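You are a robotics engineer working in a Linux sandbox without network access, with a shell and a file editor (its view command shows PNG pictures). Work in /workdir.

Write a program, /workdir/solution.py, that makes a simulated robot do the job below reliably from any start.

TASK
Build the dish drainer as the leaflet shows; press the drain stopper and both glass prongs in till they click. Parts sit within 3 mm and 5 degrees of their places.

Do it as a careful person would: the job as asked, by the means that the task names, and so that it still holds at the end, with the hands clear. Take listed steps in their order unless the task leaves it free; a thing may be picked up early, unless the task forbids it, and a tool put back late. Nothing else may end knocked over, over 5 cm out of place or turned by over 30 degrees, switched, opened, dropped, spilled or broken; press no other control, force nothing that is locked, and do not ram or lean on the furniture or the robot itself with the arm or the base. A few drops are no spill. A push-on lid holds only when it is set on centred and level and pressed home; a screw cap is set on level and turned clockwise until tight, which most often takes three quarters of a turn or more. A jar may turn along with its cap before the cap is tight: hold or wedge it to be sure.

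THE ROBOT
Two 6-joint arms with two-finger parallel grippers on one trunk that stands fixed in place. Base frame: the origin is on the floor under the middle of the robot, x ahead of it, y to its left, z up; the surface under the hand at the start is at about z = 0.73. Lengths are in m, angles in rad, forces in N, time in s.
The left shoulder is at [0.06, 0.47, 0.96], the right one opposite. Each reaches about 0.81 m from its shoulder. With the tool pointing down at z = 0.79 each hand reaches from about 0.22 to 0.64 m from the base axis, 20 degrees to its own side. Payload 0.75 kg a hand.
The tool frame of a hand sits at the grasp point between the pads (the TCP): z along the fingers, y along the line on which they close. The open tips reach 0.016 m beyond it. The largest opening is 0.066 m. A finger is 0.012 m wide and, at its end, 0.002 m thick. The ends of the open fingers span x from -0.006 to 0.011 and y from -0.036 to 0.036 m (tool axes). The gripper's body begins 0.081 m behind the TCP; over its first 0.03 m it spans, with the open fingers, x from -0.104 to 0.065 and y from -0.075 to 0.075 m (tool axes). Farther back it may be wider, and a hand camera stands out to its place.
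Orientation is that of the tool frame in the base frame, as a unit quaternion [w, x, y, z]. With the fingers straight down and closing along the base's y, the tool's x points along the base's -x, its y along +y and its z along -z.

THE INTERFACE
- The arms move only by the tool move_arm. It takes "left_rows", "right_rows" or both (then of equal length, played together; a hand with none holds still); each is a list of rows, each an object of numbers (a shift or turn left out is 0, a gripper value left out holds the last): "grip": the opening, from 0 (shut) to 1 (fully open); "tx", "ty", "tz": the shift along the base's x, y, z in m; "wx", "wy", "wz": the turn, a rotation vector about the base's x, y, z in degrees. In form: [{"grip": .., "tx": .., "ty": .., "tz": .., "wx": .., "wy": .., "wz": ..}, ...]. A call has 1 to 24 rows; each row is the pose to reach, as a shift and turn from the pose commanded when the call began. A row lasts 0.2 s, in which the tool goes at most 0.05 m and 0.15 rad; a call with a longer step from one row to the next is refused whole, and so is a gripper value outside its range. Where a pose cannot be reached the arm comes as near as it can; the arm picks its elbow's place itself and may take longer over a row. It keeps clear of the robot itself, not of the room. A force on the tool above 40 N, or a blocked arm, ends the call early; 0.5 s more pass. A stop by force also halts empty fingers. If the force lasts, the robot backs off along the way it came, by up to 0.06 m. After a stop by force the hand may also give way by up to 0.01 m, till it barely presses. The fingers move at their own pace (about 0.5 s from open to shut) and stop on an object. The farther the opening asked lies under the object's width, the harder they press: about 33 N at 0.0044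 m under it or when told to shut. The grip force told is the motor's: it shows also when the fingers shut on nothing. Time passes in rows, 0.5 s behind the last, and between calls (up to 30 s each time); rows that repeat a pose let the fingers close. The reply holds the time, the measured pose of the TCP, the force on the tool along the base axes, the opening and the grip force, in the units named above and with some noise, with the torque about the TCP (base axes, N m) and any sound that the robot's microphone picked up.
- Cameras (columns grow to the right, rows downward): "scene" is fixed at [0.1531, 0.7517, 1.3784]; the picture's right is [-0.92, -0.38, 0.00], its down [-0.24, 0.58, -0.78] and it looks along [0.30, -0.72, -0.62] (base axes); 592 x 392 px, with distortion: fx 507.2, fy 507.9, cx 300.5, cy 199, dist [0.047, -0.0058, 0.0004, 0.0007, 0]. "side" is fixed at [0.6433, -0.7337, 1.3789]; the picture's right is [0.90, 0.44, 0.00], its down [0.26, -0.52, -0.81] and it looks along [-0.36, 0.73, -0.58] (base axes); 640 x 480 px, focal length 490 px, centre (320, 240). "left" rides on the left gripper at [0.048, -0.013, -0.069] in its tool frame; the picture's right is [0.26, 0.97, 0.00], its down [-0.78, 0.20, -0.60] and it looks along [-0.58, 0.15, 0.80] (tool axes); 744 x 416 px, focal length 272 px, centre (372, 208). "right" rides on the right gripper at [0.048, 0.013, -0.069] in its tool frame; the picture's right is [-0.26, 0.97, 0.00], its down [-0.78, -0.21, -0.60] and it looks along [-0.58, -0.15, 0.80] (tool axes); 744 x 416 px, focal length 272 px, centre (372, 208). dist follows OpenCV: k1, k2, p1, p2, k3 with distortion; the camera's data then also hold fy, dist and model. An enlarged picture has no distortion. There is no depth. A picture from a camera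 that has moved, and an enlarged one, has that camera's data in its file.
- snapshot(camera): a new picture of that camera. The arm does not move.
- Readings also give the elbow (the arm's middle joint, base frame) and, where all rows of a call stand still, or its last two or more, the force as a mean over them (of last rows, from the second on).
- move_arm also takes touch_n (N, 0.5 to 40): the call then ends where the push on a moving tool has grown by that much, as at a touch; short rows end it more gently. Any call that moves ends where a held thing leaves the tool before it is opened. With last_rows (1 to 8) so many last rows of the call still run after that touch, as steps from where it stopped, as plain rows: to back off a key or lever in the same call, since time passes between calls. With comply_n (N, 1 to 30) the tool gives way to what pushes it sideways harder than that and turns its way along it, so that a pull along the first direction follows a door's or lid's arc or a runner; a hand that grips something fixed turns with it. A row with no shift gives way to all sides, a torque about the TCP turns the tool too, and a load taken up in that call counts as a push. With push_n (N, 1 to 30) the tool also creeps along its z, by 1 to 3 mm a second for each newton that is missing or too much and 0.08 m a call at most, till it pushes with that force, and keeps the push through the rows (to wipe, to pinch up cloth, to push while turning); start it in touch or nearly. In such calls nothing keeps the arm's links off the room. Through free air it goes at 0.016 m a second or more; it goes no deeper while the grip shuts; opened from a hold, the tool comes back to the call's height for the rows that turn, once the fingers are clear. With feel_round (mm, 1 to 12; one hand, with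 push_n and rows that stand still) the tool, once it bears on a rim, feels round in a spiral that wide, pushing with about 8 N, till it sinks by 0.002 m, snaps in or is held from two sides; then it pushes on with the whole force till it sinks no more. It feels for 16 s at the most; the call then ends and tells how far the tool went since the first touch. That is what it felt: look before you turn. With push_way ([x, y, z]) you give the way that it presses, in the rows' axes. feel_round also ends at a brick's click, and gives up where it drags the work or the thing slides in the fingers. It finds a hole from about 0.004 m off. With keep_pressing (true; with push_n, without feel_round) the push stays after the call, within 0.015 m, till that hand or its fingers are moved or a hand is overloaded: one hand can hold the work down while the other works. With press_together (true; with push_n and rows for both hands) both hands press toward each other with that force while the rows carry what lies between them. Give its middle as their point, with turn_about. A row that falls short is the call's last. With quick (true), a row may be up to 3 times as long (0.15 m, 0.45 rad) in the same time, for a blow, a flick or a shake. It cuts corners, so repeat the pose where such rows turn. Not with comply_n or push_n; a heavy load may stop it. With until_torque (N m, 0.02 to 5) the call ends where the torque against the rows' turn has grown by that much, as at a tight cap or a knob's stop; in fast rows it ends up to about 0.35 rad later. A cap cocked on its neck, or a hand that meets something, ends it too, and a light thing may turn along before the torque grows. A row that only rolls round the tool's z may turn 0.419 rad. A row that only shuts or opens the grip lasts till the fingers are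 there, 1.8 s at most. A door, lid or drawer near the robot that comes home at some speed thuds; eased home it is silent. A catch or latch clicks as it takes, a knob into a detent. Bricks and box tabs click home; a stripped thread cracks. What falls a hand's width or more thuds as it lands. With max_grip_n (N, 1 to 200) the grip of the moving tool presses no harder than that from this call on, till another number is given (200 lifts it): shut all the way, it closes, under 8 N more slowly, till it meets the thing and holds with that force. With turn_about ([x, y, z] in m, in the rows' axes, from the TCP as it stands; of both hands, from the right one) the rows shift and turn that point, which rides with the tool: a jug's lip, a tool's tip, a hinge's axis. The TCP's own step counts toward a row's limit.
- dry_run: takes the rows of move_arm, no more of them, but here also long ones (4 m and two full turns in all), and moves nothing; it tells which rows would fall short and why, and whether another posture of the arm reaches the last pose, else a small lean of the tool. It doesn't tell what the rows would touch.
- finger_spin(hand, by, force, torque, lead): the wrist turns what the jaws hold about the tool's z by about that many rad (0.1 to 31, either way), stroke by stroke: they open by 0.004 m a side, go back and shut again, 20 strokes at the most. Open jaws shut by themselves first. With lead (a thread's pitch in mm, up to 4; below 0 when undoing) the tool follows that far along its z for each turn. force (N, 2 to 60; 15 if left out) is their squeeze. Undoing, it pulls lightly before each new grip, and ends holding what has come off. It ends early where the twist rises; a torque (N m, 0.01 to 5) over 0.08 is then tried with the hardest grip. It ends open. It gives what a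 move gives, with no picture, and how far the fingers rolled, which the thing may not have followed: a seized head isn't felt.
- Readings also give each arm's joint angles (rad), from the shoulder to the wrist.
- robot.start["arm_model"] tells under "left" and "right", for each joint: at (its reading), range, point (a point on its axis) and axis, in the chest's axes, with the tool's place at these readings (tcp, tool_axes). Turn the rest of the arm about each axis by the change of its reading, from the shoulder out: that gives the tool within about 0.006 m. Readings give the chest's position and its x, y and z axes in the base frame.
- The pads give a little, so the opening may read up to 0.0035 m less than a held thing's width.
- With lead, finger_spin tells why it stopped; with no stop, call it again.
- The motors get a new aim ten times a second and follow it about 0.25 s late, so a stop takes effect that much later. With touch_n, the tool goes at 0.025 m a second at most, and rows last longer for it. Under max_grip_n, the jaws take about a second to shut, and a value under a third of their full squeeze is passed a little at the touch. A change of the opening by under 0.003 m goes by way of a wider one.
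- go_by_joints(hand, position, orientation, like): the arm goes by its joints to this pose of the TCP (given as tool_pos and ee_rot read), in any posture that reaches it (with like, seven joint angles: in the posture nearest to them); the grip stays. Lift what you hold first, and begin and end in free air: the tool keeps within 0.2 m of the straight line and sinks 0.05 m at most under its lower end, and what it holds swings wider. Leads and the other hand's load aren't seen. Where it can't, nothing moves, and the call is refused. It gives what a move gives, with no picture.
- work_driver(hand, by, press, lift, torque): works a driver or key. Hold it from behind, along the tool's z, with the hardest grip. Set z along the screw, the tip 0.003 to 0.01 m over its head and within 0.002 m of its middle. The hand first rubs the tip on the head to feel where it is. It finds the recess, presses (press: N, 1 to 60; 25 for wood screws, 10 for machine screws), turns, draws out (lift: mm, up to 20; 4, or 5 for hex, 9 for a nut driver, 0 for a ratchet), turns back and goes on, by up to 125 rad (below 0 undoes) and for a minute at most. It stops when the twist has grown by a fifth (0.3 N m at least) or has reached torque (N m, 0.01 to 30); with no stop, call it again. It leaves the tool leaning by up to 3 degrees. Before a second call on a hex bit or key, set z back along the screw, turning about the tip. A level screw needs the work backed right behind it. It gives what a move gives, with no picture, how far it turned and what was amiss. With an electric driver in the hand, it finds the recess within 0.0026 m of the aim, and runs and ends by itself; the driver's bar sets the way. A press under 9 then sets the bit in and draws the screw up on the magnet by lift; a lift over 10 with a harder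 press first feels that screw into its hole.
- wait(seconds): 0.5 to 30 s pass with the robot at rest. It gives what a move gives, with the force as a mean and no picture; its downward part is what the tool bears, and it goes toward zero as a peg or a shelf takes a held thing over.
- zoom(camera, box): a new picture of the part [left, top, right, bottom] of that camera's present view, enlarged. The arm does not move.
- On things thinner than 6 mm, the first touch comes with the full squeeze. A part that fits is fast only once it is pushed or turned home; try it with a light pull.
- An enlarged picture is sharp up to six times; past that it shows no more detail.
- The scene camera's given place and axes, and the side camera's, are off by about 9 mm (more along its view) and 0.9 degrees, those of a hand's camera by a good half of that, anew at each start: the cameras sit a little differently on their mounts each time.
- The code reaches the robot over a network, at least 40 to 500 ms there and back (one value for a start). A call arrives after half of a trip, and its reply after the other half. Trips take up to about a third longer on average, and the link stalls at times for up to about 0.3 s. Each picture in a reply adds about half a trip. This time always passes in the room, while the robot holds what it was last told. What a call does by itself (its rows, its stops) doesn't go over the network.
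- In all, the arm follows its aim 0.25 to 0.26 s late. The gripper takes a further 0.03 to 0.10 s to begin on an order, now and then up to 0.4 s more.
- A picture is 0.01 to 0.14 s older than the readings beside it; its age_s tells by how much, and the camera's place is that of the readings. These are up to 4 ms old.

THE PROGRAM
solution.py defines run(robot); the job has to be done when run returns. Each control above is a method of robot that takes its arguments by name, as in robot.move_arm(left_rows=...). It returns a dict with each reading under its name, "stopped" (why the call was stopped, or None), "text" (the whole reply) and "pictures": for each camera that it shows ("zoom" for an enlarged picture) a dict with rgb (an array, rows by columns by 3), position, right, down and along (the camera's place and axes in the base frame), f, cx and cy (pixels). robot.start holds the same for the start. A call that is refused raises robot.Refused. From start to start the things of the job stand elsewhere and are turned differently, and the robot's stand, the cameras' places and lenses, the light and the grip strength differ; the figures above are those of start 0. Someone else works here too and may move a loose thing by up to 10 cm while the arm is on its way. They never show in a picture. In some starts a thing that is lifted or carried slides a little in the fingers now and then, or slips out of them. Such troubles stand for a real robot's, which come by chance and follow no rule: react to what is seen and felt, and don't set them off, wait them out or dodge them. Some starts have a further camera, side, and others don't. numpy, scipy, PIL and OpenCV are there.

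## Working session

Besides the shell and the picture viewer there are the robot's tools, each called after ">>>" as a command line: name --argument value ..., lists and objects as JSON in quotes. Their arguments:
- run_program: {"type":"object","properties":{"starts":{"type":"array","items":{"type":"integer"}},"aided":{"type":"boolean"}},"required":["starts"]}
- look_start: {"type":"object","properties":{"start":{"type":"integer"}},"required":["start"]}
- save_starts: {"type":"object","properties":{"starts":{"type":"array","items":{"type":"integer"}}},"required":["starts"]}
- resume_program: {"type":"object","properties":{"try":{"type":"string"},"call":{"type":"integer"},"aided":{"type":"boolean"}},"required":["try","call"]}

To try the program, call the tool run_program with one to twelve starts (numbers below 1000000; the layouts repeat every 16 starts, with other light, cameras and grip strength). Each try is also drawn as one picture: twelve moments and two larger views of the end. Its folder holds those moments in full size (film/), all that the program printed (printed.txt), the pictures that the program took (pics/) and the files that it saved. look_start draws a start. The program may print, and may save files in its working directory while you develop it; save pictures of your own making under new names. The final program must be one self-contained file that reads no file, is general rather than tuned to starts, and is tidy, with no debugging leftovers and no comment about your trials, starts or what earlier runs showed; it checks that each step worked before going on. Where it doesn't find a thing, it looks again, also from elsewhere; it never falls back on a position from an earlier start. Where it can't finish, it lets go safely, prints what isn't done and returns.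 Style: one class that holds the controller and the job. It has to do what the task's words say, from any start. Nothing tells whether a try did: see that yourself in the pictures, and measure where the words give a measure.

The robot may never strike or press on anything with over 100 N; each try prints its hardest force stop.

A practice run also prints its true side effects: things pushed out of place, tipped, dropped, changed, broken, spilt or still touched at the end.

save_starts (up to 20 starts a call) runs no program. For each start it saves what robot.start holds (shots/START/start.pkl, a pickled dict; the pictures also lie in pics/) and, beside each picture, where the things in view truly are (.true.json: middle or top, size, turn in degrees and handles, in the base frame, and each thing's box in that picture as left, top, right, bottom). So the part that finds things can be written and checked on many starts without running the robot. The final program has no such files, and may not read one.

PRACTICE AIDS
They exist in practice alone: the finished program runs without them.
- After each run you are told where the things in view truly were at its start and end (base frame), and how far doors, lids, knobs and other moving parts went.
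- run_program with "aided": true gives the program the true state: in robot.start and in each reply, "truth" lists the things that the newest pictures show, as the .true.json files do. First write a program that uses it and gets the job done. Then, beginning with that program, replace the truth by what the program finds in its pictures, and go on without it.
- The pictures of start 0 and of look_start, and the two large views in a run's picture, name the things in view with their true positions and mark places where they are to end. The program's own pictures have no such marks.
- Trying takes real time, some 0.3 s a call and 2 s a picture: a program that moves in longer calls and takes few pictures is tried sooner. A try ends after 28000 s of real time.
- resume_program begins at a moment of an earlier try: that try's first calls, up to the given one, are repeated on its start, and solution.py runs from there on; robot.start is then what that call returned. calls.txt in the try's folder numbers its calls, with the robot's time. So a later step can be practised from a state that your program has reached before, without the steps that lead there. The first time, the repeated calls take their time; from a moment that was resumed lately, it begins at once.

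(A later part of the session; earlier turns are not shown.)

>>> run_program --starts '[15,14,13,10,4]'

```text
start 15: the program ran to its end; ended at 15 s after 28 calls; force stops 0; side effects: none; picture: runs/009_start15/film.png
truly, at the start (base frame, m): drainer base middle [0.452, 0.084, 0.742], turned -92.0 degrees; drainer rail middle [0.224, 0.268, 0.741], turned 86.0 degrees; drainer rail middle [0.213, -0.151, 0.741], turned 89.0 degrees; plate hoop middle [0.335, 0.473, 0.789], turned -77.0 degrees; plate hoop middle [0.343, 0.436, 0.789], turned -77.0 degrees; plate hoop middle [0.352, 0.398, 0.789], turned -77.0 degrees; plate hoop middle [0.36, 0.361, 0.789], turned -77.0 degrees; plate hoop middle [0.368, 0.324, 0.789], turned -77.0 degrees; cutlery cup middle [0.3, -0.148, 0.775], turned -62.0 degrees; cup divider middle [0.436, -0.257, 0.792], turned -57.0 degrees; glass prong middle [0.542, -0.173, 0.793], turned 86.0 degrees; glass prong middle [0.538, -0.225, 0.793], turned 86.0 degrees; drain stopper middle [0.409, -0.18, 0.743], turned 121.0 degrees; hoop holder middle [0.352, 0.398, 0.752], turned -77.0 degrees; divider rack middle [0.436, -0.257, 0.75], turned -57.0 degrees; prong holder middle [0.54, -0.199, 0.74], turned -94.0 degrees
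truly, at the end (base frame, m): drainer base middle [0.452, 0.084, 0.742], turned -92.0 degrees; drainer rail middle [0.224, 0.268, 0.741], turned 86.0 degrees; drainer rail middle [0.213, -0.151, 0.741], turned 89.0 degrees; plate hoop middle [0.335, 0.473, 0.789], turned -77.0 degrees; plate hoop middle [0.343, 0.436, 0.789], turned -77.0 degrees; plate hoop middle [0.352, 0.398, 0.789], turned -77.0 degrees; plate hoop middle [0.36, 0.361, 0.789], turned -77.0 degrees; plate hoop middle [0.368, 0.324, 0.789], turned -77.0 degrees; cutlery cup middle [0.3, -0.148, 0.775], turned -62.0 degrees; cup divider middle [0.436, -0.257, 0.792], turned -57.0 degrees; glass prong middle [0.542, -0.173, 0.793], turned 86.0 degrees; glass prong middle [0.538, -0.225, 0.793], turned 86.0 degrees; drain stopper middle [0.409, -0.18, 0.743], turned 121.0 degrees; divider rack middle [0.436, -0.257, 0.75], turned -57.0 degrees; prong holder middle [0.54, -0.199, 0.74], turned -94.0 degrees; hoop holder middle [0.352, 0.398, 0.752], turned -77.0 degrees
0 0.15 right hand would fall short: row 13, 14, 15, 16, 17, 18, 19, 20, 21, 22 (row 13: the arm would meet the robot's body; short by 0.013 m and 0.0 rad; no
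0 0.2 right hand would fall short: row 18, 19, 20, 21, 22 (row 18: the arm would meet the robot's body; short by 0.006 m and 0.0 rad; no clear posture reach
0 0.22 right hand would fall short: row 21, 22 (row 21: the arm would meet the robot's body; short by 0.006 m and 0.0 rad; no clear posture reaches the last 
0 0.24 right hand would fall short: row 22 (row 22: the arm would meet the robot's body; short by 0.006 m and 0.0 rad; no clear posture reaches the last pose
0 0.26 every row is in reach
0 0.28 every row is in reach
0 0.3 every row is in reach
90 0.15 right hand would fall short: row 13, 14, 15, 16, 17, 18, 19, 20, 21, 22 (row 13: the arm would meet the robot's body; short by 0.011 m and 0.0 rad; no
90 0.2 right hand would fall short: row 13, 14, 15, 16, 17, 18, 19, 20, 21, 22 (row 13: the arm would meet the robot's body; short by 0.012 m and 0.0 rad; no
90 0.22 right hand would fall short: row 15, 16, 17, 18, 19, 20, 21, 22 (row 15: the arm would meet the robot's body; short by 0.011 m and 0.0 rad; no clear p
90 0.24 right hand would fall short: row 22 (row 22: the arm would meet the robot's body; short by 0.012 m and 0.0 rad; no clear posture reaches the last pose
90 0.26 every row is in reach
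90 0.28 every row is in reach
90 0.3 every row is in reach

start 14: the program ran to its end; ended at 11 s after 12 calls; force stops 0; side effects: none; picture: runs/009_start14/film.png
truly, at the start (base frame, m): drainer base middle [0.427, -0.129, 0.742], turned 90.0 degrees; drainer rail middle [0.248, 0.086, 0.741], turned -82.0 degrees; drainer rail middle [0.269, -0.189, 0.741], turned -97.0 degrees; plate hoop middle [0.418, 0.282, 0.789], turned -60.0 degrees; plate hoop middle [0.437, 0.249, 0.789], turned -60.0 degrees; plate hoop middle [0.455, 0.216, 0.789], turned -60.0 degrees; plate hoop middle [0.474, 0.183, 0.789], turned -60.0 degrees; plate hoop middle [0.493, 0.15, 0.789], turned -60.0 degrees; cutlery cup middle [0.542, -0.487, 0.775], turned 139.0 degrees; cup divider middle [0.261, -0.358, 0.792], turned -121.0 degrees; glass prong middle [0.527, -0.337, 0.793], turned 90.0 degrees; glass prong middle [0.527, -0.389, 0.793], turned 90.0 degrees; drain stopper middle [0.404, -0.453, 0.743], turned 169.0 degrees; hoop holder middle [0.455, 0.216, 0.752], turned -60.0 degrees; divider rack middle [0.261, -0.358, 0.75], turned -121.0 degrees; prong holder middle [0.527, -0.363, 0.74], turned -90.0 degrees
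truly, at the end (base frame, m): drainer base middle [0.427, -0.129, 0.742], turned 90.0 degrees; drainer rail middle [0.248, 0.086, 0.741], turned -82.0 degrees; drainer rail middle [0.269, -0.189, 0.741], turned -97.0 degrees; plate hoop middle [0.418, 0.282, 0.789], turned -60.0 degrees; plate hoop middle [0.437, 0.249, 0.789], turned -60.0 degrees; plate hoop middle [0.455, 0.216, 0.789], turned -60.0 degrees; plate hoop middle [0.474, 0.183, 0.789], turned -60.0 degrees; plate hoop middle [0.493, 0.15, 0.789], turned -60.0 degrees; cutlery cup middle [0.542, -0.487, 0.775], turned 139.0 degrees; cup divider middle [0.261, -0.358, 0.792], turned -121.0 degrees; glass prong middle [0.527, -0.337, 0.793], turned 90.0 degrees; glass prong middle [0.527, -0.389, 0.793], turned 90.0 degrees; drain stopper middle [0.404, -0.453, 0.743], turned 169.0 degrees; leaflet middle [0.671, -0.142, 0.863], turned -91.0 degrees; prong holder middle [0.527, -0.363, 0.74], turned -90.0 degrees; hoop holder middle [0.455, 0.216, 0.752], turned -60.0 degrees

start 13: the program ran to its end; ended at 10 s after 12 calls; force stops 0; side effects: none; picture: runs/009_start13/film.png
truly, at the start (base frame, m): drainer base middle [0.543, -0.07, 0.742], turned -90.0 degrees; drainer rail middle [0.369, -0.004, 0.741], turned -115.0 degrees; drainer rail middle [0.366, -0.306, 0.741], turned 91.0 degrees; plate hoop middle [0.567, 0.336, 0.789], turned -98.0 degrees; plate hoop middle [0.561, 0.299, 0.789], turned -98.0 degrees; plate hoop middle [0.556, 0.261, 0.789], turned -98.0 degrees; plate hoop middle [0.551, 0.223, 0.789], turned -98.0 degrees; plate hoop middle [0.546, 0.186, 0.789], turned -98.0 degrees; cutlery cup middle [0.595, -0.423, 0.775], turned -75.0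 degrees; cup divider middle [0.481, -0.313, 0.792], turned -63.0 degrees; glass prong middle [0.597, -0.284, 0.793], turned 88.0 degrees; glass prong middle [0.595, -0.336, 0.793], turned 88.0 degrees; drain stopper middle [0.423, -0.495, 0.743], turned -177.0 degrees; divider rack middle [0.481, -0.313, 0.75], turned -63.0 degrees; prong holder middle [0.596, -0.31, 0.74], turned -92.0 degrees; hoop holder middle [0.556, 0.261, 0.752], turned -98.0 degrees
truly, at the end (base frame, m): drainer base middle [0.543, -0.07, 0.742], turned -90.0 degrees; drainer rail middle [0.369, -0.004, 0.741], turned -115.0 degrees; drainer rail middle [0.366, -0.306, 0.741], turned 91.0 degrees; plate hoop middle [0.567, 0.336, 0.789], turned -98.0 degrees; plate hoop middle [0.561, 0.299, 0.789], turned -98.0 degrees; plate hoop middle [0.556, 0.261, 0.789], turned -98.0 degrees; plate hoop middle [0.551, 0.223, 0.789], turned -98.0 degrees; plate hoop middle [0.546, 0.186, 0.789], turned -98.0 degrees; cutlery cup middle [0.595, -0.423, 0.775], turned -75.0 degrees; cup divider middle [0.481, -0.313, 0.792], turned -63.0 degrees; glass prong middle [0.597, -0.284, 0.793], turned 88.0 degrees; glass prong middle [0.595, -0.336, 0.793], turned 88.0 degrees; drain stopper middle [0.423, -0.495, 0.743], turned -177.0 degrees; divider rack middle [0.481, -0.313, 0.75], turned -63.0 degrees; hoop holder middle [0.556, 0.261, 0.752], turned -98.0 degrees; prong holder middle [0.596, -0.31, 0.74], turned -92.0 degrees

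start 10: the program ran to its end; ended at 10 s after 12 calls; force stops 0; side effects: none; picture: runs/009_start10/film.png
truly, at the start (base frame, m): drainer base middle [0.571, 0.01, 0.742], turned -89.0 degrees; drainer rail middle [0.419, 0.261, 0.741], turned -96.0 degrees; drainer rail middle [0.386, -0.091, 0.741], turned -91.0 degrees; plate hoop middle [0.604, 0.447, 0.789], turned -118.0 degrees; plate hoop middle [0.586, 0.413, 0.789], turned -118.0 degrees; plate hoop middle [0.568, 0.38, 0.789], turned -118.0 degrees; plate hoop middle [0.55, 0.346, 0.789], turned -118.0 degrees; plate hoop middle [0.532, 0.313, 0.789], turned -118.0 degrees; cutlery cup middle [0.438, -0.345, 0.775], turned 45.0 degrees; cup divider middle [0.549, -0.297, 0.792], turned -73.0 degrees; glass prong middle [0.709, -0.201, 0.793], turned 91.0 degrees; glass prong middle [0.71, -0.253, 0.793], turned 91.0 degrees; drain stopper middle [0.48, -0.244, 0.743], turned 84.0 degrees; hoop holder middle [0.568, 0.38, 0.752], turned -118.0 degrees; divider rack middle [0.549, -0.297, 0.75], turned -73.0 degrees
truly, at the end (base frame, m): drainer base middle [0.571, 0.01, 0.742], turned -89.0 degrees; drainer rail middle [0.419, 0.261, 0.741], turned -96.0 degrees; drainer rail middle [0.386, -0.091, 0.741], turned -91.0 degrees; plate hoop middle [0.604, 0.447, 0.789], turned -118.0 degrees; plate hoop middle [0.586, 0.413, 0.789], turned -118.0 degrees; plate hoop middle [0.568, 0.38, 0.789], turned -118.0 degrees; plate hoop middle [0.55, 0.346, 0.789], turned -118.0 degrees; plate hoop middle [0.532, 0.313, 0.789], turned -118.0 degrees; cutlery cup middle [0.438, -0.345, 0.775], turned 45.0 degrees; cup divider middle [0.549, -0.297, 0.792], turned -73.0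 degrees; glass prong middle [0.709, -0.201, 0.793], turned 91.0 degrees; glass prong middle [0.71, -0.253, 0.793], turned 91.0 degrees; drain stopper middle [0.48, -0.244, 0.743], turned 84.0 degrees; divider rack middle [0.549, -0.297, 0.75], turned -73.0 degrees; hoop holder middle [0.568, 0.38, 0.752], turned -118.0 degrees; prong holder middle [0.709, -0.227, 0.74], turned -89.0 degrees

start 4: the program ran to its end; ended at 8 s after 12 calls; force stops 0; side effects: none; picture: runs/009_start4/film.png
truly, at the start (base frame, m): drainer base middle [0.536, 0.055, 0.742], turned -85.0 degrees; drainer rail middle [0.37, 0.336, 0.741], turned -70.0 degrees; drainer rail middle [0.359, -0.008, 0.741], turned -80.0 degrees; plate hoop middle [0.567, 0.433, 0.789], turned -86.0 degrees; plate hoop middle [0.57, 0.395, 0.789], turned -86.0 degrees; plate hoop middle [0.572, 0.357, 0.789], turned -86.0 degrees; plate hoop middle [0.574, 0.319, 0.789], turned -86.0 degrees; plate hoop middle [0.577, 0.281, 0.789], turned -86.0 degrees; cutlery cup middle [0.482, -0.206, 0.775], turned -108.0 degrees; cup divider middle [0.369, -0.18, 0.792], turned -80.0 degrees; glass prong middle [0.599, -0.208, 0.793], turned 87.0 degrees; glass prong middle [0.596, -0.26, 0.793], turned 87.0 degrees; drain stopper middle [0.705, -0.34, 0.743], turned -32.0 degrees; divider rack middle [0.369, -0.18, 0.75], turned -80.0 degrees; hoop holder middle [0.572, 0.357, 0.752], turned -86.0 degrees; prong holder middle [0.598, -0.234, 0.74], turned -93.0 degrees
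truly, at the end (base frame, m): drainer base middle [0.536, 0.055, 0.742], turned -85.0 degrees; drainer rail middle [0.37, 0.336, 0.741], turned -70.0 degrees; drainer rail middle [0.359, -0.008, 0.741], turned -80.0 degrees; plate hoop middle [0.567, 0.433, 0.789], turned -86.0 degrees; plate hoop middle [0.57, 0.395, 0.789], turned -86.0 degrees; plate hoop middle [0.572, 0.357, 0.789], turned -86.0 degrees; plate hoop middle [0.574, 0.319, 0.789], turned -86.0 degrees; plate hoop middle [0.577, 0.281, 0.789], turned -86.0 degrees; cutlery cup middle [0.482, -0.206, 0.775], turned -108.0 degrees; cup divider middle [0.369, -0.18, 0.792], turned -80.0 degrees; glass prong middle [0.599, -0.208, 0.793], turned 87.0 degrees; glass prong middle [0.596, -0.26, 0.793], turned 87.0 degrees; drain stopper middle [0.705, -0.34, 0.743], turned -32.0 degrees; hoop holder middle [0.572, 0.357, 0.752], turned -86.0 degrees; prong holder middle [0.598, -0.234, 0.74], turned -93.0 degrees; divider rack middle [0.369, -0.18, 0.75], turned -80.0 degrees
```

```bash
cd /workdir && ls . src dev runs && wc -l src/*.py && cat src/a_geo.py
```

```text
.:
dev
mont.py
pics
runs
shots
solution.py
src
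start0
tmp

dev:
e1.py
e2.py
e3.py
e4.py
e5.py
kin.py
models.py
t1.py
t2.py
t3.py
t4.py
t5.py
vis.py

runs:
001_start0
003_start1
004_start1
005_start15
006_start15
006_start31
007_start15
007_start5
007_start6
007_start8
008_start5
009_start10
009_start13
009_start14
009_start15
009_start4

src:
a_geo.py
b_vis.py
c_est.py
  305 src/a_geo.py
  150 src/b_vis.py
  301 src/c_est.py
  756 total
"""Builds the dish drainer: stopper, two rails, five hoops, cup, divider, two prongs.

Every part has a small mesh model. The models' edges are fitted to the pictures of the hand
cameras, and one Kalman filter tracks the parts together with the errors of the arms and the
camera mounts. One hand carries a part while the other looks on from the side. The base is slid
over the table where a seat lies out of reach.
"""
from itertools import product
from types import SimpleNamespace as Record

import cv2
import numpy as np
from scipy.spatial.transform import Rotation

MM = 1e-3
DEG = np.pi / 180
TABLE = 0.73


# ---------------------------------------------------------------- rigid motions

def rot(vector):
    return cv2.Rodrigues(np.array(vector, float))[0]


def rotvec(R):
    return Rotation.from_matrix(R).as_rotvec()


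def frame(p=(0, 0, 0), R=None):
    T = np.eye(4)
    T[:3, 3] = p
    if R is not None:
        T[:3, :3] = R
    return T


def flat(x=0.0, y=0.0, z=0.0, yaw=0.0):
    return frame((x, y, z), rot((0, 0, yaw)))


def inverse(T):
    return frame(-T[:3, :3].T @ T[:3, 3], T[:3, :3].T)


def carry(T, points):
    """Points (n, 3) under one pose or under a stack of poses."""
    return np.asarray(points) @ np.swapaxes(T[..., :3, :3], -1, -2) + T[..., None, :3, 3]


def raised(T, height):
    T = T.copy()
    T[..., 2, 3] += height
    return T


def gap(A, B):
    """Shift and turn, in base axes, that take pose A to pose B."""
    return np.r_[B[:3, 3] - A[:3, 3], rotvec(B[:3, :3] @ A[:3, :3].T)]


def moved(T, step):
    return frame(T[:3, 3] + step[:3], rot(step[3:]) @ T[:3, :3])


def yaw_of(T):
    return np.arctan2(T[1, 0], T[0, 0])


def adjoint(T):
    """Takes a small motion in T's axes to the same motion about the base origin."""
    R = T[:3, :3]
    return np.block([[R, np.cross(T[:3, 3], R.T).T], [np.zeros((3, 3)), R]])


def norm(v):
    return np.linalg.norm(v, axis=-1)


def attitude(heading, tilt, lean=0.0):
    """Tool axes, from degrees: fingers down, tilted toward the heading, leant to the side."""
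    return (rot((0, 0, heading * DEG)) @ rot((lean * DEG, 0, 0)) @ rot((0, -tilt * DEG, 0))
            @ np.diag([-1.0, 1, -1]))


# ---------------------------------------------------------------- the arm

UPPER_ARM = np.array([0.0595, 0, 0.3])
FOREARM = 0.3
HAND = 0.1998
OPENING = 0.066
PAD = np.array([3, 0, 9]) * MM
FRICTION_PLAY = np.array([2.5, 20, 6, 4, 6, 4]) * 1e-3


def forward(shoulder, q):
    """Tool pose, joint axes and joint places; every roll counts about its link's +z."""
    links = ((0, 0, 0), UPPER_ARM, (0, 0, FOREARM), (0, 0, 0), (0, 0, 0), (0, 0, HAND))
    R, p, axes, places = np.eye(3), shoulder, [], []
    for angle, axis, link in zip(q, np.eye(3)[[2, 1, 1, 2, 1, 2]], links):
        axes.append(R @ axis)
        places.append(p)
        R = R @ rot(axis * angle)
        p = p + R @ link
    return frame(p, R), np.array(axes), np.array(places)


def wrist_of(T):
    return T[..., :3, 3] - HAND * T[..., :3, 2]


def joints_for(shoulder, T):
    """Elbow-up joint angles for one tool pose or a stack of them."""
    w = wrist_of(T) - shoulder
    upper, crook = norm(UPPER_ARM), np.arctan2(UPPER_ARM[0], UPPER_ARM[2])
    bend = np.arccos(np.clip((norm(w) ** 2 - upper ** 2 - FOREARM ** 2) / (2 * upper * FOREARM), -1, 1))
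    waist = np.arctan2(w[..., 1], w[..., 0])
    lift = (np.arctan2(norm(w[..., :2]), w[..., 2])
            - np.arctan2(FOREARM * np.sin(bend), upper + FOREARM * np.cos(bend)))
    forearm = Rotation.from_euler('ZY', np.stack([waist, lift + bend], -1)).as_matrix()
    R = np.swapaxes(forearm, -1, -2) @ T[..., :3, :3]
    return np.stack([waist, lift - crook, bend + crook, np.arctan2(R[..., 1, 2], R[..., 0, 2]),
                     np.arccos(np.clip(R[..., 2, 2], -1, 1)), np.arctan2(R[..., 2, 1], -R[..., 2, 0])], -1)


def hand_balls(opening, side):
    """Balls (x, y, z, radius) in tool axes that cover the fingers, the gripper and its cameras."""
    half = opening / MM / 2
    finger = [(0, 1, 14.5, 1.5), (7, 1, 14.5, 1.5), (-2, 4, 5, 3), (8, 4, 5, 3), (-5, 8, -8, 6), (8, 8, -8, 6),
              (-9, 12, -25, 9), (8, 12, -25, 9), (-13, 16, -47, 12), (16, 16, -47, 12), (-10, 18, -70, 13),
              (8, 18, -70, 13)]
    balls = [(x, s * (half + y), z, r) for x, y, z, r in finger for s in (-1, 1)]
    balls += [(x, y, -98, 19) for x in (-12, 12) for y in (-58, -29, 0, 29, 58)]
    balls += [(52, -15 * side, -73, 17), (-84, 0, -114, 35), (-45, 0, -130, 24)]
    balls += [(0, 0, z, 36) for z in (-140, -170, -200)]
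    return np.array(balls) * MM


def box_distance(points, box):
    T, half = box
    d = np.abs((points - T[:3, 3]) @ T[:3, :3]) - half
    return norm(np.maximum(d, 0)) + np.minimum(d.max(-1), 0)


# ---------------------------------------------------------------- part models, in mm

# Red, green, blue, and whether the brightness depends too much on the light to be relied on.
PAINT = dict(table=(175, 175, 180, 0), tray=(92, 100, 112, 0), floor=(76, 83, 93, 0), hole=(22, 20, 20, 0),
             wood=(165, 130, 85, 0), green=(90, 155, 62, 0), orange=(200, 100, 42, 0), white=(205, 207, 202, 1),
             inner=(120, 122, 117, 0), steel=(170, 170, 170, 1), finger=(0, 0, 0, 0))


def skin(rings, paints, at=(0, 0, 0)):
    """Triangles between successive rings. A paint marked '~' gives no edges worth fitting."""
    count, n = rings.shape[:2]
    i, j = np.meshgrid(np.arange(count - 1), np.arange(n), indexing='ij')
    a, b = i * n + j, i * n + (j + 1) % n
    faces = np.stack([a, b, b + n, a, b + n, a + n], -1).reshape(-1, 3)
    paints = [paints] * (count - 1) if isinstance(paints, str) else paints
    return rings.reshape(-1, 3) + at, faces, np.repeat(paints, 2 * n)


def lathe(profile, paints, at=(0, 0, 0), half=None, n=6):
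    """Sweeps a profile of (radius, z) round an axis or a rectangle; a radius of None closes it."""
    if half is None:
        angle = np.arange(4 * n) * np.pi / 2 / n
        core, out = 0, np.c_[np.cos(angle), np.sin(angle)]
    else:
        corners = np.array([[1, 1], [-1, 1], [-1, -1], [1, -1]])
        angle = (np.arange(4)[:, None] + np.linspace(0, 1, n + 1)).ravel() * np.pi / 2
        core, out = np.repeat(corners * half, n + 1, 0), np.c_[np.cos(angle), np.sin(angle)] if n else corners
    rings = [np.c_[0 * out if r is None else core + r * out, np.full(len(out), z)] for r, z in profile]
    return skin(np.array(rings, float), paints, at)


def block(half_x, half_y, bottom, top, paints, at=(0, 0, 0)):
    return lathe([(None, bottom), (0, bottom), (0, top), (None, top)], paints, at, (half_x, half_y), 0)


def turned(piece, vector, at):
    return piece[0] @ rot(vector).T + at, piece[1], piece[2]


def slab(half_x, half_y, half_z, corner, edge, height):
    """A green block with rounded corners in its x-z outline and rounded edges at its y faces."""
    end = [(corner - edge * (1 - np.cos(a)), half_y - edge * (1 - np.sin(a))) for a in np.radians([0, 30, 60, 88])]
    end.append((None, half_y))
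    piece = lathe([(r, -z) for r, z in end[::-1]] + end, 'green', half=(half_x - corner, half_z - corner), n=3)
    return turned(piece, (np.pi / 2, 0, 0), (0, 0, height))


def bead(outer, inner, top, r):
    """Profile of a wall's rounded top."""
    angles = np.radians([0, 30, 60, 90])
    return ([(outer - r + r * np.cos(a), top - r + r * np.sin(a)) for a in angles]
            + [(inner + r - r * np.sin(a), top - r + r * np.cos(a)) for a in angles])


def mesh(pieces):
    starts = np.cumsum([0] + [len(p[0]) for p in pieces])
    V = np.vstack([p[0] for p in pieces]) * MM
    F = np.vstack([p[1] + s for p, s in zip(pieces, starts)])
    N = np.cross(V[F[:, 1]] - V[F[:, 0]], V[F[:, 2]] - V[F[:, 0]])
    real = norm(N) > 1e-12
    F, N, marked = F[real], N[real] / norm(N[real])[:, None], np.concatenate([p[2] for p in pieces])[real]
    paint = np.char.lstrip(marked, '~')
    sides = {}
    for face, corners in enumerate(F.tolist()):
        for a, b in zip(corners, corners[1:] + corners[:1]):
            sides.setdefault((min(a, b), max(a, b)), []).append(face)
    edges, pairs = map(np.array, zip(*[(e, f) for e, f in sides.items() if len(f) == 2]))
    fold = (N[pairs[:, 0]] * N[pairs[:, 1]]).sum(1)
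    sharp = (fold < 0.78) | (paint[pairs[:, 0]] != paint[pairs[:, 1]])
    keep = (sharp | (fold < 0.9999)) & (paint == marked)[pairs].all(1)
    return Record(V=V, F=F, N=N, paint=paint, colour=np.array([PAINT[p] for p in paint], float),
                  edges=edges[keep], pairs=pairs[keep], sharp=sharp[keep],
                  middle=(V.max(0) + V.min(0)) / 2, half=(V.max(0) - V.min(0)) / 2,
                  corners=np.array(list(product(*zip(V.min(0), V.max(0))))))


DRAIN = (110, -74)
RAILS = [(-46, -55), (-46, 55)]
CUP = (113, 44)
SOCKETS = [(85, -34), (135, -34)]
HOOP_HOLES = [-64, -32, 0, 32, 64]


def base_mesh():
    pieces = [lathe([(None, 0), (11, 0)] + bead(11, 8, 20, 1.3) + [(8, 8), (None, 8)],
                    ['~tray'] + ['tray'] * 4 + ['~tray'] * 5 + ['~floor'], half=(148.5, 93.5), n=4)]
    for (x, y), end in product(RAILS, (-86, 86)):
        pieces.append(lathe([(None, 8), (3, 8), (3, 20.5), (1.5, 22), (None, 22)], 'tray', (x + end, y, 0), n=4))
    for place, outer, inner, top in [(s, 8.9, 4.2, 24) for s in SOCKETS] + [(DRAIN, 12.45, 8.3, 17)]:
        profile = [(None, 8), (outer, 8), (outer, top), (inner + 1, top), (inner, top - 0.7), (inner, 8.1), (None, 8.1)]
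        pieces.append(lathe(profile, ['tray'] * 4 + ['hole', '~hole'], (*place, 0)))
    for quarter in range(4):
        d, length = ((28.8, 20), (42.8, 16))[quarter % 2]
        cut = [(d, 8), (d + 4, 8), (d + 4, 18.5), (d + 1.6, 18.5), (d, 16.3)]
        core = [np.mean(cut, 0)] * 5
        rings = [[(x, y, z) for x, z in c] for c, y in ((core, length), (cut, length), (cut, -length), (core, -length))]
        pieces.append(turned(skin(np.array(rings), 'tray'), (0, 0, quarter * np.pi / 2), (*CUP, 0)))
    return mesh(pieces)


def rail_mesh():
    holes = [lathe([(3.61, 22.02), (3.6, 22.02), (None, 22.02)], ['wood', 'hole'], (x, 0, 0), n=4)
             for x in [-86, 86] + HOOP_HOLES]
    return mesh([block(98, 12, 0, 22, 'wood')] + holes)


def hoop_mesh():
    leg = [(55, 0, 0, 0), (55, 0, 0, 1.8), (55, 1.5, 0, 3), (55, 40, 0, 3)]
    leg += [(37 + 18 * np.cos(a), 77 + 18 * np.sin(a), a, 3) for a in np.linspace(0, np.pi / 2, 6)]
    wire = leg + [(-y, z, np.pi - a, r) for y, z, a, r in leg[::-1]]
    u = np.arange(12) * np.pi / 6
    rings = [np.c_[r * np.cos(u), y + r * np.sin(u) * np.cos(a), z + r * np.sin(u) * np.sin(a)] for y, z, a, r in wire]
    return mesh([skin(np.array(rings), 'steel'), slab(6, 28, 7, 2.5, 2.5, 95)])


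def cup_mesh():
    pieces = [lathe([(None, 0), (6, 0)] + bead(6, 3.5, 90, 0.8) + [(3.5, 3), (None, 3)],
                    ['white'] * 8 + ['inner', 'inner', '~inner'], half=(22, 36), n=4)]
    pieces += [block(3, 1.5, 3, 85, ['~inner', 'inner', 'white'], (x, y, 0)) for x in (-22.5, 22.5) for y in (-4, 4)]
    return mesh(pieces)


def prong_mesh():
    profile = [(None, 0), (3, 0), (4, 1), (4, 14), (7, 14), (7, 99), (8, 99), (8, 110), (4, 114), (None, 114)]
    return mesh([lathe(profile, ['white'] * 5 + ['green'] * 4)])


def stopper_mesh():
    profile = [(None, 0), (7, 0), (8, 1), (8, 7), (12.5, 7), (12.5, 10.2), (7, 10.2), (7, 25), (5, 27), (None, 27)]
    return mesh([lathe(profile, 'orange')])


def finger_mesh(opening):
    # Sections along a finger: z, front edge, back edge, thickness. The fingers toe in by 6 degrees.
    cuts = [(16, 8.6, -1.5, 1.25), (-11.8, 14.1, -11.4, 10.8), (-29.8, 17.75, -17.95, 16.7), (-40.8, 20.1, -22, 19.6),
            (-45.8, 27.3, -23.9, 18.6), (-51.8, 27.5, -26, 19), (-58.8, 25, -26, 19), (-80, 20, -22, 19)]
    rings = []
    for z, front, back, thick in cuts:
        y = opening / MM / 2 + 0.1025 * max(14.2 - z, 0)
        rings.append([(front, y, z), (back, y, z), (back, y + thick, z), (front, y + thick, z)])
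    rings = np.array([[np.mean(rings[0], 0)] * 4] + rings + [[np.mean(rings[-1], 0)] * 4])
    paints = ['finger'] * 5 + ['~finger'] * 4
    return mesh([skin(rings, paints), skin(rings[:, ::-1] * [1, -1, 1], paints)])


def all_meshes():
    bars = [block(98, 12, 6, 44, 'wood', (0, y, 0)) for y in (-55, 55)]
    cheeks = [block(32, 2.5, 10, 40, 'wood', (0, y, 0)) for y in (-5, 5)]
    return {'base': base_mesh(), 'stopper': stopper_mesh(), 'rail': rail_mesh(), 'hoop': hoop_mesh(),
            'cup': cup_mesh(), 'divider': mesh([slab(24.5, 2, 52.5, 8, 0.8, 52.5)]), 'prong': prong_mesh(),
            'hoop holder': mesh([block(100, 70, 0, 6, 'wood')] + bars),
            'divider rack': mesh([block(35, 22, 0, 10, 'wood')] + cheeks),
            'prong holder': mesh([block(50, 25, 0, 20, 'wood')])}


# What each holder carries, and where.
STOCK = {'hoop holder': [('hoop', (38 * k, 0, 8)) for k in range(-2, 3)],
         'divider rack': [('divider', (0, 0, 10))],
         'prong holder': [('prong', (x, 0, 6)) for x in (-26, 26)]}
```

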